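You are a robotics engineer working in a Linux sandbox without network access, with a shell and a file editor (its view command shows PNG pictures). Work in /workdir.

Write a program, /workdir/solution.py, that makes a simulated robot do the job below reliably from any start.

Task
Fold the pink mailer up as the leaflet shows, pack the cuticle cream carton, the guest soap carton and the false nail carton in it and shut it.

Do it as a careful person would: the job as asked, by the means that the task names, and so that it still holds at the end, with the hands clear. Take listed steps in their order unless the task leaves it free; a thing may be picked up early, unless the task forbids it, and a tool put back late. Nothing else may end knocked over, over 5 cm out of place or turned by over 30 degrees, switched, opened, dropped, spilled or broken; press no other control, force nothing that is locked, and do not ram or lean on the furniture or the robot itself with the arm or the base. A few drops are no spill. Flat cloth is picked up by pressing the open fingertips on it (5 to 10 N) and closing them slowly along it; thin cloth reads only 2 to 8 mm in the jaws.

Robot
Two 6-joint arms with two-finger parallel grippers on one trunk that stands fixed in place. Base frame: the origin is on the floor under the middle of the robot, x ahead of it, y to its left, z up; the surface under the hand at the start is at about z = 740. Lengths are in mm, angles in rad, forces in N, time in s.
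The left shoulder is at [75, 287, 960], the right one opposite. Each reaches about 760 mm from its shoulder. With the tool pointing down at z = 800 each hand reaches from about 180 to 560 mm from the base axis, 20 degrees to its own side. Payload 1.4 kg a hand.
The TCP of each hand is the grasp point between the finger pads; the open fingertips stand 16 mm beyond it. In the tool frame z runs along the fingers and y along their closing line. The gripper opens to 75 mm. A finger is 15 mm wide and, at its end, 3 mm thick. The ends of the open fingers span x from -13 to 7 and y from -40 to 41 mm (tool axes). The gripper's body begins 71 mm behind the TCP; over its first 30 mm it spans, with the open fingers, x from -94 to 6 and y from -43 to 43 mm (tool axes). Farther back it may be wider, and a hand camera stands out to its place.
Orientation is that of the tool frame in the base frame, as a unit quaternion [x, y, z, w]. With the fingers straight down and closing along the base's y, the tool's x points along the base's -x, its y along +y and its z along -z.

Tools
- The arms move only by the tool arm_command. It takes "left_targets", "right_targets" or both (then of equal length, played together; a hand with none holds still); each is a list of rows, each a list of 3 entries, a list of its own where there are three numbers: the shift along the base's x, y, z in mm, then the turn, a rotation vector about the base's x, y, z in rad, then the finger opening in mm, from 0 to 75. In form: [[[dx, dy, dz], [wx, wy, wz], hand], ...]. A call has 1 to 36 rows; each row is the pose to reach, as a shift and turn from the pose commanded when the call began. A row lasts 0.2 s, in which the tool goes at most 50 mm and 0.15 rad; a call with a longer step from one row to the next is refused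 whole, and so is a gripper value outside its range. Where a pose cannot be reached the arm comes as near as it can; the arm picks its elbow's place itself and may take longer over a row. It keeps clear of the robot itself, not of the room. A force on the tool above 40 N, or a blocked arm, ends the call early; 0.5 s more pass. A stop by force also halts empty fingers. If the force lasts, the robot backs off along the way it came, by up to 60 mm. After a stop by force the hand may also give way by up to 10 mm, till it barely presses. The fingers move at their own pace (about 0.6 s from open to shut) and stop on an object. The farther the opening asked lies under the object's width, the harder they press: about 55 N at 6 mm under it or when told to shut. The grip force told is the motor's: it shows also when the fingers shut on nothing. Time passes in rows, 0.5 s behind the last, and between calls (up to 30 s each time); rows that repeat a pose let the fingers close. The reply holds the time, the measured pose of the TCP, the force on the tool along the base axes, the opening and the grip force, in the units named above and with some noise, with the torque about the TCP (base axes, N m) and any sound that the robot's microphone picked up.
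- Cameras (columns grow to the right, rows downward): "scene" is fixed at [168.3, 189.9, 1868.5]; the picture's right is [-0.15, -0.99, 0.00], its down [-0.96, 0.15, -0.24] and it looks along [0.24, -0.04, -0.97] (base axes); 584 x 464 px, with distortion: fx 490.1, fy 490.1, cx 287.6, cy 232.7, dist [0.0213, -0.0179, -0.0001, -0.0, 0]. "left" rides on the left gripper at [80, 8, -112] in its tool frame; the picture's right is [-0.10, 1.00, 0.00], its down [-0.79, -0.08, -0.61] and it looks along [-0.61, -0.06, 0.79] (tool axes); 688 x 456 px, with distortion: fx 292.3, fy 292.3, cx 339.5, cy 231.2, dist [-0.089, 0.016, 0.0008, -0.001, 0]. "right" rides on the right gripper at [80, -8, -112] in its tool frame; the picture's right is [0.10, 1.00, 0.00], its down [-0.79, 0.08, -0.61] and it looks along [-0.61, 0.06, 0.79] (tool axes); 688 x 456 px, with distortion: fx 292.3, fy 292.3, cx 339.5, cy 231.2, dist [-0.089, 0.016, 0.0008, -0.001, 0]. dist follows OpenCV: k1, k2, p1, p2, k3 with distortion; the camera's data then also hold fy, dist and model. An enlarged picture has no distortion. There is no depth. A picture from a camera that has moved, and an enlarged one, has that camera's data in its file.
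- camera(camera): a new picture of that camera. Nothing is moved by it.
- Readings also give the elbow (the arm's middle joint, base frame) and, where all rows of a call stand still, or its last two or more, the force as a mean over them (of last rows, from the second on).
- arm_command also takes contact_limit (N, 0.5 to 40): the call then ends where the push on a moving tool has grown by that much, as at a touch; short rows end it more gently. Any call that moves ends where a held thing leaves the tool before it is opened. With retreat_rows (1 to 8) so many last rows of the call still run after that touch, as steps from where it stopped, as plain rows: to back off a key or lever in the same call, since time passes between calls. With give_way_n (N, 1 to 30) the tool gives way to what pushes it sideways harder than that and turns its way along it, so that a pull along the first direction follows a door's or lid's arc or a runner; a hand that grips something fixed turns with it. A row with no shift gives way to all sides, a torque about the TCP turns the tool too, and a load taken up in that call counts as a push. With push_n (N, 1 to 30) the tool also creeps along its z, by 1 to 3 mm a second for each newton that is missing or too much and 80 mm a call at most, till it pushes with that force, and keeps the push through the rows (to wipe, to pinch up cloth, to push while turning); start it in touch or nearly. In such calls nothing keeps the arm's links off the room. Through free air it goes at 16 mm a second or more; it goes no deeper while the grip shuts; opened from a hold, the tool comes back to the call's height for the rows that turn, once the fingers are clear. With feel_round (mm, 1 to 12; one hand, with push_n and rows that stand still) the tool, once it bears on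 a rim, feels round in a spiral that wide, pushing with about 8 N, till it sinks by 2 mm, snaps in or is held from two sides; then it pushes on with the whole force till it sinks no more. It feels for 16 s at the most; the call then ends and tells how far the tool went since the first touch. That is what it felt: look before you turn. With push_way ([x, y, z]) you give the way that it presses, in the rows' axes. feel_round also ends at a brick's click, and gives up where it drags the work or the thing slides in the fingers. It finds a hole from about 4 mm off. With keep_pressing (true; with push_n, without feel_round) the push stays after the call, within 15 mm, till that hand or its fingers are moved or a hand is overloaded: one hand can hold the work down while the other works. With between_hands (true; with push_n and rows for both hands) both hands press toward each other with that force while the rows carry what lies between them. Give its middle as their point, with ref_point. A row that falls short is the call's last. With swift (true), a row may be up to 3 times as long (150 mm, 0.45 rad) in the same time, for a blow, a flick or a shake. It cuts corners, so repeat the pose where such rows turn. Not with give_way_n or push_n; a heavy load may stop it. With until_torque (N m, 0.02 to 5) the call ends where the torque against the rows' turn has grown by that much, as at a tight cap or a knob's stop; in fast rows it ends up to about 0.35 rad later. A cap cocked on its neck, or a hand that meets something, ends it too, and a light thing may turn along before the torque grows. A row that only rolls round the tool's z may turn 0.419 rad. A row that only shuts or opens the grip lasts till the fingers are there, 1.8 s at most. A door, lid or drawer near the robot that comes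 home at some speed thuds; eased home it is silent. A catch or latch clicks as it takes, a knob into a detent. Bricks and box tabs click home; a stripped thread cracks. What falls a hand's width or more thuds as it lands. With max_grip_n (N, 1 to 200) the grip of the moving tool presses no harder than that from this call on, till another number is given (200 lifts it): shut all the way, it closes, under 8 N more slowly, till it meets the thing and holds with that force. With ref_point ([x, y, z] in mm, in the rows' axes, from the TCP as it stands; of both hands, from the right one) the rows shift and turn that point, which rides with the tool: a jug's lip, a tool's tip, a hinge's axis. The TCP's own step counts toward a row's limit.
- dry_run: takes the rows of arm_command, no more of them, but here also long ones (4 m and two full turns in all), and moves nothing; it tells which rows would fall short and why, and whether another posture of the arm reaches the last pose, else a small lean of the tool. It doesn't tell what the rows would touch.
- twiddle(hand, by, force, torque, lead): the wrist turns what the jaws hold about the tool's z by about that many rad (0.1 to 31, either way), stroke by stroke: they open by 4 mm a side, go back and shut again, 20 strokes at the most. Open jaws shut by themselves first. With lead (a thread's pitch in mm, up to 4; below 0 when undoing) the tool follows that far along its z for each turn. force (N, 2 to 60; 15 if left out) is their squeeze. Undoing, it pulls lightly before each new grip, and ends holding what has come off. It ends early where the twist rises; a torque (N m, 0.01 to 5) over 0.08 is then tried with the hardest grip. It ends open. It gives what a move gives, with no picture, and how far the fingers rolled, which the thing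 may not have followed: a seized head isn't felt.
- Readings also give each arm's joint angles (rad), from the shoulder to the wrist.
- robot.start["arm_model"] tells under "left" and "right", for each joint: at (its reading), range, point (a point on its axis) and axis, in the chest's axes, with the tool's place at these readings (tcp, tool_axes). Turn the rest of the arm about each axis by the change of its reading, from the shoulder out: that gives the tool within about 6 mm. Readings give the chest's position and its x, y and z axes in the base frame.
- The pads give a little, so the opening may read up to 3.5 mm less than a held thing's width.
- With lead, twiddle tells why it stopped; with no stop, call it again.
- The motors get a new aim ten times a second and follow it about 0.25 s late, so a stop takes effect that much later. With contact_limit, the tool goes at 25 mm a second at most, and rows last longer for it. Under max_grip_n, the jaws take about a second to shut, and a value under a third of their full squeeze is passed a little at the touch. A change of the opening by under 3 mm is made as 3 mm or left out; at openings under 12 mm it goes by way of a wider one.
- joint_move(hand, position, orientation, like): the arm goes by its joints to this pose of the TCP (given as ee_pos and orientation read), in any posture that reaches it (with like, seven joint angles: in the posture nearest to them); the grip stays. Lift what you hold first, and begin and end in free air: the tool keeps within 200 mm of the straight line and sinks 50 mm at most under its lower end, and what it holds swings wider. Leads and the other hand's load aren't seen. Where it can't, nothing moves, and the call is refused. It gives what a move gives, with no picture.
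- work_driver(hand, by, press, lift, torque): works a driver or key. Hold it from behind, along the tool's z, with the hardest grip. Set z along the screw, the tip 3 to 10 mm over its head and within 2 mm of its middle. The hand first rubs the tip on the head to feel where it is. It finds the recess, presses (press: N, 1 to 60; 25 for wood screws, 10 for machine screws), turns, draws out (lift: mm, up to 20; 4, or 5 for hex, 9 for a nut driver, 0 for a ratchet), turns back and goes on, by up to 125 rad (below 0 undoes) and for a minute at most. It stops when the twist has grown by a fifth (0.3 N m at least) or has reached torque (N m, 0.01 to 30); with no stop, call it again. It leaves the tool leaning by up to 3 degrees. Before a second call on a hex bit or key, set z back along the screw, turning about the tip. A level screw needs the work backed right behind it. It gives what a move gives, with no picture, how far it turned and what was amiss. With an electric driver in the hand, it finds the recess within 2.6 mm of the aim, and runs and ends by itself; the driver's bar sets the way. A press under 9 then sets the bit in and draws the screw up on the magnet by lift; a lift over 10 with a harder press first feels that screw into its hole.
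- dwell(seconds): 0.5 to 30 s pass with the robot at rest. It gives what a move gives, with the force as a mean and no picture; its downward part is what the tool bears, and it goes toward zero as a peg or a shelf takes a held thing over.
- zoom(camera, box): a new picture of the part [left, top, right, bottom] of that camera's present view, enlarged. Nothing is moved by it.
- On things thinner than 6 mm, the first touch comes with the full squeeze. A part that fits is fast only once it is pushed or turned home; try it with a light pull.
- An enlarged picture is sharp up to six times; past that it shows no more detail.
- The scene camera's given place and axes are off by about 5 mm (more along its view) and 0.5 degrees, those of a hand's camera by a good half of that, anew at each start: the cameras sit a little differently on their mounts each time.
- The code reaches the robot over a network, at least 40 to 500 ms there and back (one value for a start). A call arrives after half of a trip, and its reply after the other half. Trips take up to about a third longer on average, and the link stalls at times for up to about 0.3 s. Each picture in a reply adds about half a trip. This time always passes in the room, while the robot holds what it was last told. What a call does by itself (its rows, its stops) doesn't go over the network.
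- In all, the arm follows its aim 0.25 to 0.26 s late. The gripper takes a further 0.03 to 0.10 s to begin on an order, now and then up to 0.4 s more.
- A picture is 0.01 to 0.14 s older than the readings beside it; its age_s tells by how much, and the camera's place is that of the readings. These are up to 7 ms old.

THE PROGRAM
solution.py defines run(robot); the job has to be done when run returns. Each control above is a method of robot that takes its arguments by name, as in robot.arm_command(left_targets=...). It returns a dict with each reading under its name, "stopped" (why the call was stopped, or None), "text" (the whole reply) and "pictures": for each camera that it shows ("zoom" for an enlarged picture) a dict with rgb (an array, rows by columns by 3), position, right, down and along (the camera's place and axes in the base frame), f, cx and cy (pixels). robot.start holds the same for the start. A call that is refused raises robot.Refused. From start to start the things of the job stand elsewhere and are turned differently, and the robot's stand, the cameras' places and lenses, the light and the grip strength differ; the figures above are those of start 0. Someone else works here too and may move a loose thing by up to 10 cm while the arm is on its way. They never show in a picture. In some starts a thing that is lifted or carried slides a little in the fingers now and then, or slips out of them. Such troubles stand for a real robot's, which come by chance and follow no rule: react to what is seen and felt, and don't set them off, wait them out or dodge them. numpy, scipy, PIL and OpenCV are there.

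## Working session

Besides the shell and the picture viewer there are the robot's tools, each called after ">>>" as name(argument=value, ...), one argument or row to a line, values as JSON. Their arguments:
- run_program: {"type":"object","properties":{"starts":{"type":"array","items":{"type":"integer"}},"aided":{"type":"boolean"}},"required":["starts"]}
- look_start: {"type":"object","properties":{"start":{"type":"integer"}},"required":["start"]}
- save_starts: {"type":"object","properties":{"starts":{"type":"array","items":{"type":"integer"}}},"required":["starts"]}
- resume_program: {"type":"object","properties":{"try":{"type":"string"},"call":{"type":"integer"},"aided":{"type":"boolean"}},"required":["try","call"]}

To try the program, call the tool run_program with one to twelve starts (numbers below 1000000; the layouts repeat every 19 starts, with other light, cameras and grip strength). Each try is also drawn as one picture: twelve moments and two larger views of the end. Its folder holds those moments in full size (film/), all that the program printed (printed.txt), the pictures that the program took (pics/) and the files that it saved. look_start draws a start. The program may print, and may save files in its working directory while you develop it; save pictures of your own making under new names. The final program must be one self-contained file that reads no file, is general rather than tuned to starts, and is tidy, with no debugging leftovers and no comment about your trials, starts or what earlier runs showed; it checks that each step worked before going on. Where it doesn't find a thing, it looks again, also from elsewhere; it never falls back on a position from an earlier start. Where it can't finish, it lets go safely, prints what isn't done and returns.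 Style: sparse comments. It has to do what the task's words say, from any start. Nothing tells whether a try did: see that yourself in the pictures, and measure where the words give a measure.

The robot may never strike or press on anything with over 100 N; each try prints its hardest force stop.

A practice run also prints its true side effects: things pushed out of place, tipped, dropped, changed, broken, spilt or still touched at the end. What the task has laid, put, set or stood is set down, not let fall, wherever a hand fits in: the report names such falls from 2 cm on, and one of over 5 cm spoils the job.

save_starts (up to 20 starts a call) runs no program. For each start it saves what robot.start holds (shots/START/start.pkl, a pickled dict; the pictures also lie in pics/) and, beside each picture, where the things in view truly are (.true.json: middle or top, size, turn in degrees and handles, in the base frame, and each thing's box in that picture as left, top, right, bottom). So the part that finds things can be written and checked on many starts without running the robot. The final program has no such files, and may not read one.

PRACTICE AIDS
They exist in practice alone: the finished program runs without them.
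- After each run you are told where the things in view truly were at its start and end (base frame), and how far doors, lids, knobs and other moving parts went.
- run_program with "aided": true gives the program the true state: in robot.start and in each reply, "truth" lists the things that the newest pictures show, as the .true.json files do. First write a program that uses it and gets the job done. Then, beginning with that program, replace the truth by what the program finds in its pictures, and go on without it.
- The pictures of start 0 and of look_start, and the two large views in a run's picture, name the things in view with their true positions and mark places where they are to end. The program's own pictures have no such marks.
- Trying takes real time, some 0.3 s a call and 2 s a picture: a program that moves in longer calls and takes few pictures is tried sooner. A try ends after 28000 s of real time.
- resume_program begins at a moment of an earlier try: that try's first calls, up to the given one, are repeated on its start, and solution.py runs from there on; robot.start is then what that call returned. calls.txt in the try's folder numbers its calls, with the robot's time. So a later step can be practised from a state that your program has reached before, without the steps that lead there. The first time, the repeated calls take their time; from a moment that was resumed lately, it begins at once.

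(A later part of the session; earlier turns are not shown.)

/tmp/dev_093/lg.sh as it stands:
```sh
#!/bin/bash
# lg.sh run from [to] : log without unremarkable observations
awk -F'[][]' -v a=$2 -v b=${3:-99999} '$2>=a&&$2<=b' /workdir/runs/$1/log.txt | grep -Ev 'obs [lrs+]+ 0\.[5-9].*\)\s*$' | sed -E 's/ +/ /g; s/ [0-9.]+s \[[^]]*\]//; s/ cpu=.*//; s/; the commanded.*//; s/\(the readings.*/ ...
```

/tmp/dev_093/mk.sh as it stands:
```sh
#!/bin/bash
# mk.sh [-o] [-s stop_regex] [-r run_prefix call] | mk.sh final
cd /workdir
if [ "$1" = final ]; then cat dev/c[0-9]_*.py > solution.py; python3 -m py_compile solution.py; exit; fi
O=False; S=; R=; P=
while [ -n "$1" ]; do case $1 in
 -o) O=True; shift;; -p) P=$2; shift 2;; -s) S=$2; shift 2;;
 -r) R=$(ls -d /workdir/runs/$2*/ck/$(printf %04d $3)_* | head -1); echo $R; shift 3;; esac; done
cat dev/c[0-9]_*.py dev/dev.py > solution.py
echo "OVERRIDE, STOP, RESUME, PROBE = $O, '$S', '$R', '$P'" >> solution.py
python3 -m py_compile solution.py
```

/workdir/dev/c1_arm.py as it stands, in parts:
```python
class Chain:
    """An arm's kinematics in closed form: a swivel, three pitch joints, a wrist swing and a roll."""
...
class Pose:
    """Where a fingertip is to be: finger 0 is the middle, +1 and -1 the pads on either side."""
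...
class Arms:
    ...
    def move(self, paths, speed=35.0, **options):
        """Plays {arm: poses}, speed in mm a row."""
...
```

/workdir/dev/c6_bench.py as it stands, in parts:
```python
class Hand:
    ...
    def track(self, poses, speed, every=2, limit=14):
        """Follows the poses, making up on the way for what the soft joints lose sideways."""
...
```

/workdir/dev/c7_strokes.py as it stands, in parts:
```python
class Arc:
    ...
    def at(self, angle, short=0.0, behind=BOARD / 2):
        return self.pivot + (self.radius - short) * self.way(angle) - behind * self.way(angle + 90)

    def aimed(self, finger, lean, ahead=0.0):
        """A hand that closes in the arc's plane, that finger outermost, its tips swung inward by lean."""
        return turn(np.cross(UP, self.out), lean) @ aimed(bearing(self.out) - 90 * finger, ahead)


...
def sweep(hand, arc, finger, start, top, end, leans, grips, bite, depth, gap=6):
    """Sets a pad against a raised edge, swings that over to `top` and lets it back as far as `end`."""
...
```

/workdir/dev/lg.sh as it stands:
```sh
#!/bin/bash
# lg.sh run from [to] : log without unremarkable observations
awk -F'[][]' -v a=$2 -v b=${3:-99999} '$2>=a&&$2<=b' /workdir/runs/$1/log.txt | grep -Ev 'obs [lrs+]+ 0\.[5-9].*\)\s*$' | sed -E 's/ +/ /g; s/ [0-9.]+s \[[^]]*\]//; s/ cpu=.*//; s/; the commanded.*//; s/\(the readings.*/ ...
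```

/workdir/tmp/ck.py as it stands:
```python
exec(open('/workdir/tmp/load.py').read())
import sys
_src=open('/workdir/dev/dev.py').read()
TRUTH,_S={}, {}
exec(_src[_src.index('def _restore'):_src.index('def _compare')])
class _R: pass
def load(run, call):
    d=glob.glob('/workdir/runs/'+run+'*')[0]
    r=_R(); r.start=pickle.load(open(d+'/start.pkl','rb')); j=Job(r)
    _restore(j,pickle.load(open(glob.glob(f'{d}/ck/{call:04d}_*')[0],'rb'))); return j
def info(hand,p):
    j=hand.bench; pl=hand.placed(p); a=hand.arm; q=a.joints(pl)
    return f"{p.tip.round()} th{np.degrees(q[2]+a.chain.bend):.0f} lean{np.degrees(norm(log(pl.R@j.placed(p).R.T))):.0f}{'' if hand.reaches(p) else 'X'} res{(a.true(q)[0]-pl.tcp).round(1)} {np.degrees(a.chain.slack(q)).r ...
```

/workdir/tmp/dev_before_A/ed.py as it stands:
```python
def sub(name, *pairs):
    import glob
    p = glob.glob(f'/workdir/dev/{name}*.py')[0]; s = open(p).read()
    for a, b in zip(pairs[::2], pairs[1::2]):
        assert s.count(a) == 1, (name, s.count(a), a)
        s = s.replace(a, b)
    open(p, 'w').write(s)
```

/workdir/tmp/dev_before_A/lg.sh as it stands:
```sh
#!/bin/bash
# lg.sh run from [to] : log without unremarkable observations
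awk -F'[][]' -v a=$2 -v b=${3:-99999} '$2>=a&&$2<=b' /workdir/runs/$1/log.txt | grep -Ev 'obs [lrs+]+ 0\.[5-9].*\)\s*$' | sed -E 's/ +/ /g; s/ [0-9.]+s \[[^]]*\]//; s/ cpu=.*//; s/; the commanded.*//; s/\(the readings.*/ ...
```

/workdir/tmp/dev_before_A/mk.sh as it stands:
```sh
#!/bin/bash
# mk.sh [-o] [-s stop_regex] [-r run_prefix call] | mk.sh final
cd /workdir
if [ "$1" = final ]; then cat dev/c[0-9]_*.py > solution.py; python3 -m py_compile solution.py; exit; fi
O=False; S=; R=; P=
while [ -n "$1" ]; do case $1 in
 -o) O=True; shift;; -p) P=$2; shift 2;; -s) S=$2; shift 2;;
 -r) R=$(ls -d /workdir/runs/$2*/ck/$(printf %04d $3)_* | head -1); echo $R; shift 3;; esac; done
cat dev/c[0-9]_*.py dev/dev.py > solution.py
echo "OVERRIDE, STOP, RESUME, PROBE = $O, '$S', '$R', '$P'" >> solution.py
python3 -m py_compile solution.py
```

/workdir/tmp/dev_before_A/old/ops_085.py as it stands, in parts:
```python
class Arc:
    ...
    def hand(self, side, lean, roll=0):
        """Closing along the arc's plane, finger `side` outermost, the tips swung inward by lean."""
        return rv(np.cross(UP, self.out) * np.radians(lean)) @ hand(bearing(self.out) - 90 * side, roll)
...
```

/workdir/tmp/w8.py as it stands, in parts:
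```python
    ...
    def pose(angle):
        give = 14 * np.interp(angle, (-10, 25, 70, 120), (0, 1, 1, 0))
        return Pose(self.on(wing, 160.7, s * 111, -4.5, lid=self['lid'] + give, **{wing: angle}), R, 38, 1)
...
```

```bash
cd /workdir; cat dev/dev.py; cat tmp/xpeel.py; cat tmp/peel.py; cat tmp/tip.py
```

```text
# ---------------- dev layer ----------------
import pickle as _pk, builtins as _b, time as _time, os as _os, traceback as _tb, sys as _sys
np.set_printoptions(precision=1, suppress=True, linewidth=200)
_log, _trace = open('log.txt', 'w'), open('trace.txt', 'w')
_S = dict(count=0, job=None, t=0, share=0)
TRUTH = {}
SHORT = {'front wall': 'front', 'back wall': 'back', 'lid': 'lid', 'tuck flap': 'flap'}
for _s, _T in (('left', 'L'), ('right', 'R')):
    SHORT.update({_s + ' front ear': 'fear' + _T, _s + ' back ear': 'bear' + _T, _s + ' lid wing': 'wing' + _T,
                  _s + ' outer wall': 'outer' + _T, _s + ' wall top': 'top' + _T, _s + ' inner wall': 'inner' + _T})


def say(*a):
    _b.print(f"[{_S['count']}]", *a, file=_log, flush=True)


def print(*a):
    say('PRINT', *a)
    _b.print(*a)


def _wrap(cls, name):
    def deco(f):
        old = getattr(cls, name)
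        def new(self, *a, **k):
            return f(old, self, *a, **k)
        new.__name__ = name
        setattr(cls, name, new)
    return deco


@_wrap(Arms, 'call')
def _(old, self, control, **kw):
    r = old(self, control, **kw)
    _S['count'] += 1
    _S['t'] = r.get('time_s', _S['t'])
    if control in ('camera', 'zoom'):
        _os.makedirs('im', exist_ok=True)
        p = dict(r['pictures']['zoom' if control == 'zoom' else kw['camera']])
        p['rgb'] = cv2.imencode('.png', p['rgb'])[1]
        _pk.dump(p, open(f"im/{_S['count']}.pkl", 'wb'))
    for t in r.get('truth') or []:
        if 'top' not in t:
            n = t['name'].replace('pink mailer ', '')
            TRUTH[SHORT.get(n, n)] = (_S['count'], t)
    w = _S['job']
    if w and control == 'arm_command':
        f, names = _sys._getframe(), []
        while f:
            if f.f_code.co_name not in ('_', 'new', 'move', 'swing', 'call') and len(names) < 2:
                names.append(f.f_code.co_name)
            f = f.f_back
        for a in self.both:
            if a.name + '_targets' in kw:
                n, Z = a.now(), rz(w.place[2])
                heard = [l for l in r['text'].split('\n') if 'heard' in l]
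                _b.print(f"[{_S['count']}]", '<'.join(names), a.name[0],  'tip', w.local(n.tip), 'err', (n.tip - a.goal.tip) @ Z,
                         'want', a.goal.force @ Z, 'F', a.felt @ Z, 'g', a.opening, r['stopped'] or '', *heard, file=_trace, flush=True)
                if 'out of reach' in r['text'] and not r['stopped']:
                    say('  ', '<'.join(names), *[l[:330] for l in r['text'].split('\n') if 'out of reach' in l])
                if heard or r['stopped']:
                    say('  ', '<'.join(names), (r['stopped'] or '')[:70], *heard)
    return r


@_wrap(World, 'view')
def _(old, self, *a, **k):
    v = old(self, *a, **k)
    v.count = _S['count']
    return v


@_wrap(World, 'fit')
def _(old, self, *a):
    p, f = old(self, *a)
    _S['share'], _S['fits'] = f.sum() / (p.sum() + 10), _S.get('fits', 0) + 1
    _S['lost'] = [n for n, i in BLANK.index.items() if f[i] < 0.35 * p[i] - 2 and self.spread(n)]
    return p, f


def _arms(w):
    return {a.name: {k: vars(v) if k == 'goal' else [vars(p) for p in v] if k == 'trail' else v
                     for k, v in vars(a).items() if k not in ('chain', 'error')} for a in w.arms.both}


def _state(w):
    return dict(count=_S['count'], x=w.x.copy(), C=w.C.copy(), seen=w.seen.copy(), jitter=w.jitter.copy(), arms=_arms(w),
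                pinching=(w.left.pinching, w.right.pinching), cartons=[dict(vars(c)) for c in w.cartons], truth=dict(TRUTH),
                clicks=w.arms.clicks, tries={(k[0].__name__, *k[1:]): v for k, v in w.tries.items()},
                rest={k: v for k, v in vars(w).items() if k not in (
                    'x', 'C', 'seen', 'jitter', 'arms', 'left', 'right', 'cartons', 'tries', 'overview', 'place', 'angles')})


def _restore(w, s):
    if len(s['x']) == 66:
        s['x'], s['C'] = np.insert(s['x'], (46, 66), 0), np.insert(np.insert(s['C'], (46, 66), 0, 0), (46, 66), 0, 1)
    for a in w.arms.both:
        a.chain.limits[2, 0] = Chain.STRAIGHT - a.chain.bend - 0.01 * min(s['x'][w.SLOTS[a.name]][20], 0) * (not s['C'][20:].any())
    w.x[:], w.C, w.seen, w.jitter, w.arms.clicks = s['x'], s['C'].copy(), s['seen'].copy(), s['jitter'], s['clicks']
    for a in w.arms.both:
        vars(a).update(s['arms'][a.name])
        a.goal, a.trail = Pose(**a.goal), [Pose(**p) for p in a.trail]
    w.left.pinching, w.right.pinching = s['pinching']
    for c, v in zip(w.cartons, s['cartons']):
        vars(c).update(v)
    w.tries = {(getattr(w, k[0]), *k[1:]): v for k, v in s['tries'].items() if hasattr(w, k[0])}
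    vars(w).update(s['rest'])
    TRUTH.update(s['truth'])
    _S['count'] = s['count']


def _compare(w, since, fix=False):
    out = []
    if 'pink mailer' in TRUTH and TRUTH['pink mailer'][0] >= since:
        m = TRUTH['pink mailer'][1]
        d = np.r_[w.place[:2] - m['centre'][:2], wrap(w.place[2] - m['yaw'] - 90)]
        out.append(f"d({d[0]:.0f},{d[1]:.0f},{d[2]:.1f})" + (f" TILT{m['tilt']}" if m['tilt'] > 1 else ''))
    for n in list(BLANK.index)[1:]:
        est, sd = w[n], w.spread(n)
        true = TRUTH[n][1]['now'] if n in TRUTH and TRUTH[n][0] >= since else None
        shown = _S.setdefault('shown', {})
        off = true is not None and abs(true - est) > 3
        if off or abs(est - shown.get(n, 0)) > 2.5:
            shown[n] = est
            out.append(f"{n}={est:.0f}~{sd:.0f}" + ('' if true is None else f"/{true:.0f}") + ('!' if off else ''))
        if fix and true is not None and abs(true - est) > 6 and sd:
            w.angles[BLANK.index[n]] = w.seen[3 + BLANK.index[n]] = true
            out[-1] += 'FIX'
    return ' '.join(out)


@_wrap(World, 'observe')
def _(old, self, views, *a, **k):
    _os.makedirs('obs', exist_ok=True)
    state = _state(self)
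    state.update(views=[(v.camera, v.count) for v in views], args=(a, k))
    t0, _S['fits'] = _time.process_time(), 0
    ok = old(self, views, *a, **k)
    state['after'] = self.x.copy()
    _pk.dump(state, open(f"obs/{_S['count']:04d}_{len(_os.listdir('obs'))}.pkl", 'wb'))
    say('  obs', '+'.join(v.camera[0] for v in views), f"{_S['share']:.2f}", '' if ok else 'REJECTED', f"{_time.process_time() - t0:.1f}s",
        self.place.round(), _compare(self, views[0].count, OVERRIDE and ok))
    _S['t2'] = _S.get('t2', 0) + (_S['fits'] > 1)
    return ok


for _name in ('locate', 'follow'):
    @_wrap(Carton, _name)
    def _(old, self, view, *a, **k):
        ok = old(self, view, *a, **k)
        true = TRUTH.get(self.name, (0, None))
        d = ''
        if ok and true[0] >= view.count:
            d = f"d{self.p - true[1]['centre']} {wrap(2 * (bearing(self.R[:, 0]) - true[1]['yaw'])) / 2:.0f} tilt {true[1]['tilt']}"
        say('  ', old.__name__, self.colour, view.camera, ok, d)
        return ok


for _name in ('drag', 'swivel', 'carry'):
    @_wrap(Bench, _name)
    def _(old, self, *a):
        if old.__name__ != 'carry' or self.off(a[0], 12, 4):
            say('  ', old.__name__, *(np.round(v) for v in a))
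        return old(self, *a)


@_wrap(Job, 'advance')
def _(old, self):
    _, choice, *arguments = self.steps[0]
    action = getattr(self, choice)(*arguments)
    if action:
        name = '_'.join([action[0].__name__, *map(str, action[1:])])
        _os.makedirs('ck', exist_ok=True)
        _pk.dump(_state(self), open(f"ck/{_S['count']:04d}_{name}.pkl", 'wb'))
        say('==', name, f"t={_S['t']:.0f} cpu={_time.process_time():.0f}")
        if STOP and re.match(STOP, name):
            raise SystemExit
    return old(self)


@_wrap(Hand, 'move')
def _(old, self, *poses, **k):
    caller = _sys._getframe(2).f_code.co_name
    if not (PROBE and re.match(PROBE, caller)):
        return old(self, *poses, **k)
    n = 4 if len(poses) > 7 else 1
    n = len(poses) if poses[0] is poses[-1] else n
    for i in range(0, len(poses), n):
        old(self, *poses[i:i + n], **k)
        count = _S['count']
        self.arms.call('camera', camera=self.name)
        self.arms.call('camera', camera='scene')
        side = 'L' if self.name == 'left' else 'R'
        names = ['outer' + side, 'top' + side, 'inner' + side, 'fear' + side, 'bear' + side, 'wing' + side, 'front', 'back', 'lid', 'flap']
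        say('  probe', caller, self.now().tip.round(), self.arm.felt.round(), self.arm.opening,
            *(f"{n[:2]}{TRUTH[n][1]['now']:.0f}" for n in names if n in TRUTH and TRUTH[n][0] > count))


@_wrap(World, 'freeze')
def _(old, self):
    for a in self.arms.both:
        say('  cal', a.name, np.degrees(a.error[:6]), a.error[11:14], 'stretch', a.error[20].round(), np.sqrt(np.diag(self.C)[self.SLOTS[a.name]][20]).round(1))
    old(self)


@_wrap(Job, 'leave_lid')
def _(old, self):
    say('  lid tip', self.right.now().tip)
    old(self)


class _Resumed:
    def __init__(self, robot, start):
        self._r, self.start = robot, start

    def __getattr__(self, name):
        return getattr(self._r, name)


def run(robot):
    if RESUME:
        robot = _Resumed(robot, _pk.load(open(_os.path.dirname(RESUME) + '/../start.pkl', 'rb')))
    _pk.dump(dict(robot.start), open('start.pkl', 'wb'))
    job = _S['job'] = Job(robot)
    try:
        if RESUME:
            steps = job.steps
            _restore(job, _pk.load(open(RESUME, 'rb')))
            job.steps = steps[-len(job.steps):]
            job.tries = {}
            while job.steps:
                job.advance()
        else:
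            job.work()
    except Failed as trouble:
        print(f'Stopped: {trouble}. Not done: {"; ".join(step[0] for step in job.steps)}.')
    except SystemExit:
        return
    except Exception:
        say(_tb.format_exc())
        raise
    job.clear()
    say('END', f"t={_S['t']:.0f} cpu={_time.process_time():.0f}")

def xpeel(hand, arc, finger, lift, inset, squeeze, lean=3, ff=15, pn=20, ahead=0.0, dwell=7, level=3, pre=3):
    def pose(angle, grip, squeeze=0):
        return Pose(foot, arc.aimed(finger, lean - angle, ahead), grip, -finger, -UP * ff, squeeze).resting()
    foot = arc.pivot - arc.out * inset + UP * BOARD / 2
    on = pose(level, 75).but(force=(0, 0, 0))
    hand.approach(on.but(UP * 40))
    hand.land(on, ff)
    foot = foot + hand.goal.tip - on.tip
    push, span = dict(push_n=pn, push_way=[0, 0, -1]), arc.radius + inset
    out = []
    def note():
        hand.arms.call('camera', camera=hand.name)
        g = hand.arm.opening; n = hand.now(); o = n.tip + n.R[:, 1] * finger * g
        out.append(f"{n.tip[0]:.0f},{n.tip[2]:.1f} o{o[2]:.1f} F{hand.arm.felt[2]:.0f} g{g:.0f} f{TRUTH['front'][1]['now']:.1f}")
    if pre: hand.move(*[pose(0, 75)] * pre, **push); note()
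    hand.move(*[pose(0, span, 20)] * dwell, max_grip_n=squeeze, **push); note()
    for a in (6, lift):
        hand.move(pose(a, span, 20), speed=6, **push); note()
    hand.move(pose(lift / 2, span, 20), pose(lift / 3, 75), pose(lift / 3, 75), pose(0, 75), speed=3, **push)
    hand.leave(UP * 40)
    return ' | '.join(out)


def peel_front(self):
    for k in VARIANTS:
        kw = dict(dict(lift=12, inset=6, squeeze=10), **k)
        self.doubt(3)
        try:
            say('VAR', k, xpeel(self.left, Arc((-51.5, 40), -X, 62.1), 1, **kw))
        except Failed as e:
            say('VAR', k, e); self.left.leave(UP * 40)
    raise SystemExit
Job.peel_front = peel_front
VARIANTS = [{}, {}, dict(level=0), dict(level=0), dict(lean=4, level=4), dict(lean=4, level=4), dict(lean=5, level=5), dict(inset=8), dict(inset=8, lean=4, level=4), dict(squeeze=7), dict(pre=6, lean=4, level=4), dict(squeeze=14, lean=4, level=4)]
import sys,glob,re,pickle
for pat in sys.argv[2:]:
  for d in sorted(glob.glob('/workdir/runs/'+pat+'*')):
    try: tr=[l for l in open(d+'/trace.txt') if re.match(r'\[\d+\] peel<'+sys.argv[1],l)]
    except: continue
    log=open(d+'/log.txt').read().split('\n')
    groups=[]
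    for l in tr:
        n=int(re.match(r'\[(\d+)',l)[1])
        if not groups or n-groups[-1][-1][0]>1: groups.append([])
        nums=lambda k:[float(v) for v in re.search(k+r' \[([^\]]*)\]',l)[1].split()]
        groups[-1].append((n,nums('tip'),nums('F'),float(re.search(r' g ([\d.]+)',l)[1]),nums('err')))
    for g in groups:
        n=g[-1][0]; obs=[f for f in sorted(glob.glob(d+'/obs/*')) if int(f.split('/')[-1][:4])>n]
        res=''
        if obs:
            T=pickle.load(open(obs[0],'rb'))['truth']
            res=' '.join(f"{k}={T[k][1]['now']:.1f}" for k in (('front',) if 'front' in sys.argv[1] else ('innerL','topL','outerL') if g[0][1][1]>0 else ('innerR','topR','outerR')) if k in T)
        k=0 if 'front' in sys.argv[1] else 1
        print(d.split('/')[-1].replace('start',''),g[0][0],' | '.join(f"{x[1][k]:.0f},{x[1][2]:.0f} F{x[2][2]:.0f} g{x[3]:.0f}" for x in g),res)
import sys,glob,re,pickle
import numpy as np
for pat in sys.argv[1:]:
  for d in sorted(glob.glob('/workdir/runs/'+pat+'*')):
    cks=sorted(glob.glob(d+'/ck/*'))
    for a,b in zip(cks,cks[1:]):
        if 'tip_floor' not in a: continue
        s,t=(pickle.load(open(f,'rb')) for f in (a,b))
        tr=[l for l in open(d+'/trace.txt') if 'sweep<tip_floor' in l and s['count']<int(re.match(r'\[(\d+)',l)[1])<t['count']]
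        if len(tr)<3: continue
        nums=lambda l,k:[float(v) for v in re.search(k+r' \[([^\]]*)\]',l)[1].split()]
        print(d.split('/')[-1].replace('start',''),f"front {s['x'][4]:.0f}->{t['x'][4]:.0f}", 'back',' '.join(f"{u['truth']['back'][1]['now']:.0f}" for u in (s,t) if 'back' in u['truth']),
              'first',nums(tr[0],'tip')[::2],'bite',nums(tr[1],'tip')[::2],'F',nums(tr[1],' F')[0],'top err',nums(tr[2],'err')[::2], 'cal', np.degrees(s['x'][29]).round(1))
```

```bash
cd /workdir; cp -r dev tmp/dev_before_J; cd dev; cat ed.py; cat > /tmp/e1.py <<'EOF'
from ed import sub
sub('c1', """        self.limits = np.sort(self.zero[:, None] + sign[:, None] * (limits - at[:, None]), axis=1)
        self.limits[2] = self.STRAIGHT - self.bend, 2.98 - at[2]
""", """        self.limits = np.sort(self.zero[:, None] + sign[:, None] * (limits - at[:, None]), axis=1)
        self.limits[2] = self.STRAIGHT - self.bend, 2.98 - at[2]
""",
"""    def levers(self, q):
""", """    def narrow(self):
        \"\"\"A joint meets its stop early by the error of its zero, and a short arm is straight early.\"\"\"
        self.chain.limits -= np.c_[np.minimum(self.error[:6], 0), np.maximum(self.error[:6], 0)]
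        self.chain.limits[2, 0] = Chain.STRAIGHT - self.chain.bend - 0.01 * min(self.error[20], 0)

    def levers(self, q):
""")
sub('c3', """            arm.chain.limits[2, 0] = Chain.STRAIGHT - arm.chain.bend - 0.01 * min(arm.error[20], 0)
""", """            arm.narrow()
""")
sub('dev', """    for a in w.arms.both:
        a.chain.limits[2, 0] = Chain.STRAIGHT - a.chain.bend - 0.01 * min(s['x'][w.SLOTS[a.name]][20], 0) * (not s['C'][20:].any())
    w.x[:], w.C, w.seen, w.jitter, w.arms.clicks = s['x'], s['C'].copy(), s['seen'].copy(), s['jitter'], s['clicks']
""", """    w.x[:], w.C, w.seen, w.jitter, w.arms.clicks = s['x'], s['C'].copy(), s['seen'].copy(), s['jitter'], s['clicks']
    for a in w.arms.both:
        a.chain.limits[:] = vars(a.chain).setdefault('orig', a.chain.limits.copy())
        if not s['C'][20:].any():
            a.narrow()
""")
EOF
PYTHONPATH=. python3 /tmp/e1.py; cd ..; bash dev/mk.sh; python3 dev/sum.py 100 | cut -c1-900
```

```text
def sub(name, *pairs):
    import glob
    p = glob.glob(f'/workdir/dev/{name}*.py')[0]; s = open(p).read()
    for a, b in zip(pairs[::2], pairs[1::2]):
        assert s.count(a) == 1, (name, s.count(a), a)
        s = s.replace(a, b)
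    open(p, 'w').write(s)
100_start1 t=1874 shut lid=92 flap=88 wingL=94 wingR=90 innerL=86 innerR=85 g(33,-0,12) o(-5,-1,11) p(-6,-3,28) right_frontx1 right_backx1 lock_side_1x3 peel_side_-1x2 raise_side_-1x4 REJ 0 clicks 2
     [485] roll_side<lock_side stopped in row 4 (left hand): the held thing left the tool; the comman
     [831] roll_side<lock_side stopped in row 4 (right hand): the held thing left the tool; the comma
100_start5 t=1475 shut lid=91 flap=88 wingL=94 wingR=89 innerL=87 innerR=85 g(34,7,12) o(-4,-4,11) p(-6,-2,28) right_frontx1 right_backx1 peel_side_-1x2 REJ 0 clicks 2
100_start8 t=1669 fold_wing_1 lid=-12 flap=55 wingL=1 wingR=87 innerL=86 innerR=85 g(35,2,12) o(-6,2,11) p(-6,1,28) peel_frontx2 tip_floorx3 right_backx1 fold_wing_1x7 REJ 0 clicks 2
     [353] overbend<force_front stopped in row 2 (left hand): the force on the tool passed its limit a
     [693] roll_side<lock_side stopped in row 4 (right hand): the held thing left the tool; the comma
     [885] settle<approach left hand out of reach: row 1 (row 1: joint 4 at its end (1 is at the shoulder); short by 6.0 mm and 0.017 rad)
     [885] PRINT Trying again: left hand out of reach: row 1 (row 1: joint 4 at its end (1 is at the shoulder); short by 6.0 mm and 0.017 rad).
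     [886] back_out<clear left hand out of reach: row 1 (row 1: joint 4 at its end (1 is at the shoulder); short by 6.0 mm and 0.017 rad)
     [918] settle<approach left hand out of reach: row 1 (row 1: joint 4 at its end (1 is at the shoulder); short by 6.0 mm and 0.017 rad)
     [918] PRINT Trying again: left hand out of reach: row 1 (row 1: joint 4 at its end (1 is at the shoulder); short by 6.0 mm and 0.017 rad).
     [919] back_out<clear left hand out of reach: row 1 (row 1: joint 4 at its end (1 is at the shoulder); short by 5.0 mm and 0.017 rad)
     [951] settle<approach left hand out of reach: row 1 (row 1: joint 4 at its end (1 is at the shoulder); short by 6.0 mm and 0.035 rad)
     [951] PRINT Trying again: left hand out of reach: row 1 (row 1: joint 4 at its end (1 is at the shoulder); short by 6.0 mm and 0.035 rad).
     [952] back_out<clear left hand out of reach: row 1 (row 1: joint 4 at its end (1 is at the shoulder); short by 5.0 mm and 0.017 rad)
     [984] settle<approach left hand out of reach: row 1 (row 1: joint 4 at its end (1 is at the shoulder); short by 3.0 mm and 0.017 rad)
     [984] PRINT Trying again: left hand out of reach: row 1 (row 1: joint 4 at its end (1 is at the shoulder); short by 3.0 mm and 0.017 rad).
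     [985] back_out<clear left hand out of reach: row 1 (row 1: joint 4 at its end (1 is at the shoulder); short by 7.0 mm and 0.035 rad)
     [1017] settle<approach left hand out of reach: row 1 (row 1: joint 4 at its end (1 is at the shoulder); short by 4.0 mm and 0.017 rad)
     [1017] PRINT Trying again: left hand out of reach: row 1 (row 1: joint 4 at its end (1 is at the shoulder); short by 4.0 mm and 0.017 rad).
     [1018] back_out<clear left hand out of reach: row 1 (row 1: joint 4 at its end (1 is at the shoulder); short by 7.0 mm and 0.017 rad)
     [1051] settle<approach left hand out of reach: row 1 (row 1: joint 4 at its end (1 is at the shoulder); short by 5.0 mm and 0.035 rad)
     [1051] PRINT Trying again: left hand out of reach: row 1 (row 1: joint 4 at its end (1 is at the shoulder); short by 5.0 mm and 0.035 rad).
     [1052] back_out<clear left hand out of reach: row 1 (row 1: joint 4 at its end (1 is at the shoulder); short by 5.0 mm and 0.035 rad)
     [1065] PRINT Stopped: fold wing has failed six times. Not done: folding the wings and shutting the lid.
100_start29 t=739 right_front lid=-0 flap=0 wingL=1 wingR=0 innerL=-0 innerR=0 right_frontx7 REJ 0 clicks 0
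     [270] overbend<force_front stopped in row 2 (left hand): the force on the tool passed its limit a
     [458] PRINT Stopped: right front has failed six times. Not done: folding the left side; folding the right side; packing the cuticle cream carton; packing the guest soap carton; packing the false nail carton; folding the wings and 
100_start31 t=1674 shut lid=91 flap=88 wingL=94 wingR=89 innerL=86 innerR=85 g(36,0,12) o(-4,-3,11) p(-6,-3,28) peel_frontx2 right_backx1 peel_side_-1x2 pack_1x2 REJ 0 clicks 2
     [464] roll_side<lock_side stopped in row 4 (left hand): the held thing left the tool; the comman
     [769] go<pack stopped in row 1 (right hand): the held thing left the tool; the comma
     [780] PRINT Trying again: the guest soap carton has slipped out.
100_start32 t=1683 shut lid=91 flap=88 wingL=89 wingR=89 innerL=86 innerR=85 g(35,3,12) o(-4,-4,11) p(-5,-6,28) tip_floorx2 right_frontx1 right_backx1 raise_side_-1x2 lock_side_-1x2 pack_1x2 REJ 0 clicks 2
     [569] roll_side<lock_side stopped in row 4 (left hand): the held thing left the tool; the comman
     [779] seat_side<lock_side stopped in row 9 (right hand): the force on the tool passed its limit 
     [780] PRINT Trying again: stopped in row 9 (right hand): the force on the tool passed its limit at 43 N 
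     [781] back_out<clear stopped in row 4 (right hand): the force on the tool passed its limit 
     [903] go<pack stopped in row 1 (right hand): the held thing left the tool; the comma
     [914] PRINT Trying again: the guest soap carton has slipped out.
100_start33 t=1845 shut lid=91 flap=88 wingL=94 wingR=89 innerL=86 innerR=85 g(36,-0,12) o(-3,-1,11) p(-4,-1,28) right_backx1 pack_1x2 REJ 1 clicks 2
     [477] roll_side<lock_side stopped in row 4 (left hand): the held thing left the tool; the comman
     [656] roll_side<lock_side stopped in row 4 (right hand): the held thing left the tool; the comma
     [750] pick<pack stopped in row 2 (right hand): the held thing left the tool; the comma
     [760] PRINT Trying again: the guest soap carton has slipped out.
100_start37 t=1743 shut lid=91 flap=88 wingL=89 wingR=89 innerL=86 innerR=85 g(34,3,12) o(-5,-3,11) p(-6,-3,28) peel_frontx2 tip_floorx2 right_frontx1 right_backx1 peel_side_1x4 peel_side_-1x3 REJ 0 clicks 2
     [411] overbend<force_front stopped in row 2 (left hand): the force on the tool passed its limit a
     [914] roll_side<lock_side stopped in row 4 (right hand): the held thing left the tool; the comma
```

```bash
cd /workdir; for r in 100_start8 100_start29 100_start37 100_start1 100_start31; do echo == $r; grep -E 'force_front|overbend<force_front' runs/$r/trace.txt | grep -E 'sweep|overbend' | cut -c1-220 | head -12; done; cat tmp/lim.py
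```

```text
== 100_start8
[345] sweep<force_front l tip [-117.4  -48.    13. ] err [-2.4  0.   0.9] want [0. 0. 0.] F [-2.5  0.2  0.8] g 74.9 
[349] sweep<force_front l tip [-106.9  -45.8   13.4] err [2.2 2.2 1.3] want [3.4 0.  0.2] F [-4.2  1.8  1.3] g 75.0 
[350] sweep<force_front l tip [ -7.8 -46.7  35.7] err [4.3 1.3 1.8] want [ 3.   0.  -3.8] F [-2.7 -0.   7.4] g 28.3 
[351] overbend<force_front l tip [ -5.5 -47.9  30.5] err [2.5 0.1 2.3] want [ 4.  -0.  -6.9] F [-10.2   2.7  19.6] g 28.3 
[352] overbend<force_front l tip [ -4.7 -48.4  25.1] err [ 0.7 -0.4  1.7] want [  4.9   0.  -11. ] F [-13.2   4.8  28. ] g 28.1 
[353] overbend<force_front l tip [ -0.6 -48.4  25.5] err [ 3.  -0.4  6.1] want [  4.6  -0.  -13.2] F [-10.3   2.9  22. ] g 28.2 stopped in row 2 (left hand): the force on the tool passed its limit at 42 N (the readings a
[355] overbend<force_front l tip [-64.7 -47.7  48.7] err [-2.1  0.3 -2.6] want [0. 0. 0.] F [-2.2 -0.7  1.2] g 28.3 
== 100_start29
[263] sweep<force_front l tip [-120.7  -48.8    4.1] err [-2.8 -0.8  1.5] want [0. 0. 0.] F [-1.1  0.5  2.3] g 75.0 
[266] sweep<force_front l tip [-111.8  -48.7    2.9] err [ 0.1 -0.7  0.3] want [3.4 0.  0.7] F [-5.4  0.5 -0.3] g 75.0 
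[267] sweep<force_front l tip [-23.1 -48.3  29.6] err [-11.   -0.3  -4.3] want [ 3.  -0.  -3.8] F [-4.7  1.2  5.2] g 29.0 
[268] overbend<force_front l tip [-15.8 -48.3  24.3] err [-7.8 -0.3 -3.8] want [ 4.   0.  -6.9] F [-5.3  2.   7.9] g 29.8 
[269] overbend<force_front l tip [-12.7 -48.2  21.6] err [-7.3 -0.2 -1.9] want [  4.9  -0.  -11. ] F [-9.4  1.9 21. ] g 30.2 
[270] overbend<force_front l tip [-11.2 -49.5  20.4] err [-7.6 -1.5  1. ] want [  4.6   0.  -13.2] F [-9.3  3.7 22. ] g 30.6 stopped in row 2 (left hand): the force on the tool passed its limit at 44 N (the readings are 
[272] overbend<force_front l tip [-63.2 -47.1  48.4] err [-0.6  0.9 -2.9] want [0. 0. 0.] F [-1.6 -0.6  1.3] g 28.8 
== 100_start37
[403] sweep<force_front l tip [-116.2  -49.1    8.1] err [ 0.5 -1.1  0.7] want [0. 0. 0.] F [-0.4  0.9  1.7] g 74.9 
[407] sweep<force_front l tip [-109.5  -46.2    7.4] err [ 1.1  1.8 -0.1] want [3.4 0.  0.5] F [-5.   1.4  4.1] g 74.9 
[408] sweep<force_front l tip [-11.5 -47.4  33.5] err [ 0.6  0.6 -0.5] want [ 3.   0.  -3.8] F [-2.6 -0.6  5.1] g 29.2 
[409] overbend<force_front l tip [ -8.7 -48.2  28.6] err [-0.8 -0.2  0.4] want [ 4.  -0.  -6.9] F [-11.1   3.4  20.3] g 29.2 
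[410] overbend<force_front l tip [ -7.5 -48.1  24. ] err [-2.1 -0.1  0.5] want [  4.9  -0.  -11. ] F [-13.1   2.7  28.3] g 28.8 
[411] overbend<force_front l tip [ -4.4 -48.7  23.5] err [-0.7 -0.7  4.2] want [  4.6  -0.  -13.2] F [-11.4   3.7  24.9] g 28.8 stopped in row 2 (left hand): the force on the tool passed its limit at 48 N (the readings a
[413] overbend<force_front l tip [-62.8 -47.9  48.5] err [-0.1  0.1 -2.8] want [0. 0. 0.] F [-1.1 -0.9  0.4] g 29.2 
== 100_start1
[284] sweep<force_front l tip [-116.8  -47.2    6.3] err [0.2 0.8 0.3] want [0. 0. 0.] F [-0.2  0.1  1.1] g 75.1 
[285] sweep<force_front l tip [-110.6  -46.5    6.1] err [0.5 1.5 0.1] want [3.4 0.  0.5] F [-5.8  1.1  0.4] g 75.1 
[286] sweep<force_front l tip [ -6.6 -46.2  36. ] err [5.5 1.8 2. ] want [ 3.   0.  -3.8] F [-2.4  0.   8.4] g 27.5 
[287] overbend<force_front l tip [ -4.  -47.5  30.6] err [4.  0.5 2.4] want [ 4.   0.  -6.9] F [-12.6   5.8  23.4] g 27.4 
[288] overbend<force_front l tip [ -2.8 -47.8  25.6] err [2.6 0.2 2.1] want [  4.9   0.  -11. ] F [-13.3   3.9  27.5] g 27.4 
[289] overbend<force_front l tip [ -1.  -47.9  21.4] err [2.7 0.1 2.1] want [  4.6   0.  -13.2] F [-12.6   2.9  29.2] g 27.2 
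[290] overbend<force_front l tip [  0.5 -48.4  17.7] err [ 3.  -0.4  1.7] want [  3.6  -0.  -13.5] F [-13.1   4.3  30.9] g 27.2 
[291] overbend<force_front l tip [  3.7 -48.4  15.2] err [ 5.6 -0.4  1.8] want [  2.9   0.  -13.7] F [-7.7  3.3 25.2] g 27.2 
[292] overbend<force_front l tip [-57.5 -47.8  52. ] err [5.1 0.2 0.7] want [0. 0. 0.] F [-3.  -0.8  0.4] g 27.5 
== 100_start31
[278] sweep<force_front l tip [-117.6  -48.5   11.6] err [-2.5 -0.5 -0.4] want [0. 0. 0.] F [-0.2 -0.6  0.8] g 75.1 
[282] sweep<force_front l tip [-109.8  -47.3   14.2] err [-0.7  0.7  2.2] want [3.4 0.  0.2] F [-6.5  1.1  0.9] g 75.1 
[283] sweep<force_front l tip [ -9.4 -47.1  36.4] err [2.7 0.9 2.4] want [ 3.   0.  -3.8] F [-3.1  0.1  7.1] g 29.0 
[284] overbend<force_front l tip [ -6.4 -47.8  30.9] err [1.6 0.2 2.8] want [ 4.   0.  -6.9] F [-12.5   3.5  24. ] g 29.0 
[285] overbend<force_front l tip [ -5.3 -47.9  25.5] err [0.1 0.1 2. ] want [  4.9  -0.  -11. ] F [-13.5   5.6  28.2] g 29.0 
[286] overbend<force_front l tip [ -3.3 -48.   21.7] err [0.3 0.  2.4] want [  4.6  -0.  -13.2] F [-12.9   2.9  30.5] g 28.7 
[287] overbend<force_front l tip [ -0.1 -47.7  18.3] err [2.4 0.3 2.4] want [  3.6  -0.  -13.5] F [-10.5   2.1  26.1] g 28.7 
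[288] overbend<force_front l tip [  1.4 -48.2  16.1] err [ 3.2 -0.2  2.7] want [  2.9   0.  -13.7] F [-10.    4.   26.5] g 28.7 
[289] overbend<force_front l tip [-60.7 -48.1  52.9] err [ 2.  -0.1  1.6] want [0. 0. 0.] F [-1.9 -1.1  0.2] g 29.0 
exec(open('/workdir/tmp/ck.py').read())
for run in sys.argv[1:]:
    d=glob.glob('/workdir/runs/'+run)[0]
    r=_R(); r.start=pickle.load(open(d+'/start.pkl','rb')); j=Job(r); rows=[]
    for f in sorted(glob.glob(d+'/obs/*')):
        s=pickle.load(open(f,'rb')); _restore(j,s)
        for a in j.arms.both:
            if a.name in [v[0] for v in s['views']]:
                qt=a.chain.ik(*a.told)
                if a.chain.slack(qt)[3]<np.radians(9) or qt[2]+a.chain.bend<0.7: rows.append(f"{f.split('/')[-1][:4]} {a.name[0]} told-slack {np.degrees(a.chain.slack(qt)[3]):.1f} th {np.degrees(qt[2]+a.chain.bend):.0f} read-told {np.degrees(a.q-qt).round(1)} felt {a.felt}")
    print(run,np.degrees(j.arms.left.error[:6]).round(1),np.degrees(j.arms.left.chain.limits[3]),np.degrees(j.arms.left.q[3])); print('\n'.join(rows[:14]))
```

```bash
cd /workdir/dev; cat > /tmp/e2.py <<'EOF'
from ed import sub
sub('c7', """    for angle, newtons in pushes:
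        try:
            hand.move(pose(angle, newtons), speed=4)
        except Blocked:
            break
""", """    for _ in range(3):
        with suppress(Blocked):
            for angle, newtons in pushes:
                hand.move(pose(angle, newtons), speed=4)
        if angle > 162:
            break
        hand.track([pose(a, 4) for a in (135, 125, 130, 140)], 8, 1)
""")
sub('c8', """            return Pose(arc.at(angle, 11), arc.aimed(1, np.interp(angle, (80, 140), (10, 26))), 28, 1,
""", """            return Pose(arc.at(angle, 9), arc.aimed(1, np.interp(angle, (90, 140), (12, 26))), 28, 1,
""", """            sweep(hand, arc, 1, self['front'], 142, 142, ((20, 90, 140), (3, 12, 26)), ((30, 70), (75, 28)), 3.9, 11)
""", """            sweep(hand, arc, 1, self['front'], 100, 100, ((20, 90), (3, 12)), ((30, 70), (75, 28)), 3.9, 11)
            hand.track([pose(a, 4.8) for a in np.linspace(104, 142, 8)], 12)
""")
EOF
PYTHONPATH=. python3 /tmp/e2.py; cd ..; ls runs/100_start29/ck runs/100_start37/ck | tr '\n' ' '; bash dev/lg.sh 100_start29 240 290
```

```text
runs/100_start29/ck: 0001_measure.pkl 0145_peel_front.pkl 0167_tip_floor.pkl 0203_swing_back.pkl 0237_force_back.pkl 0255_force_front.pkl 0279_tuck_ear_1_back.pkl 0326_tuck_ear_1_front.pkl 0353_right_front.pkl 0370_right_front.pkl 0387_right_front.pkl 0404_right_front.pkl 0420_right_front.pkl 0439_right_front.pkl 0458_right_front.pkl  runs/100_start37/ck: 0001_measure.pkl 0197_peel_front.pkl 0241_peel_front.pkl 0265_tip_floor.pkl 0304_tip_floor.pkl 0346_swing_back.pkl 0376_force_back.pkl 0396_force_front.pkl 0417_tuck_ear_1_back.pkl 0470_tuck_ear_1_front.pkl 0494_right_front.pkl 0509_right_back.pkl 0528_peel_side_1.pkl 0557_peel_side_1.pkl 0585_peel_side_1.pkl 0610_peel_side_1.pkl 0636_raise_side_1.pkl 0661_lock_side_1.pkl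 0701_tuck_ear_-1_front.pkl 0755_tuck_ear_-1_back.pkl 0793_peel_side_-1.pkl 0819_peel_side_-1.pkl 0847_peel_side_-1.pkl 0875_raise_side_-1.pkl 0900_lock_side_-1.pkl 0939_pack_0.pkl 0989_pack_1.pkl 1013_pack_2.pkl 1037_fold_wing_-1.pkl 1070_fold_flap.pkl 1086_fold_wing_1.pkl 1124_shut.pkl [255] obs l+s 0.83 d(-4,0,-0.1) back=95~0 bearL=-40~0 bearR=-40~1/-38
[255] == force_front t=412
[270] overbend<force_front stopped in row 2 (left hand): the force on the tool passed its limit a
[276] obs l+s 0.76 d(-5,0,0.1) front=96~6/82! fearL=-5~1/-4 fearR=-4~2/-4
[279] obs l+s 0.83 d(-4,-0,0.3) front=88~2
[279] == tuck_ear_1_back t=458
[284] obs r+s 0.75 d(-5,-1,0.2) front=80~0/82
```

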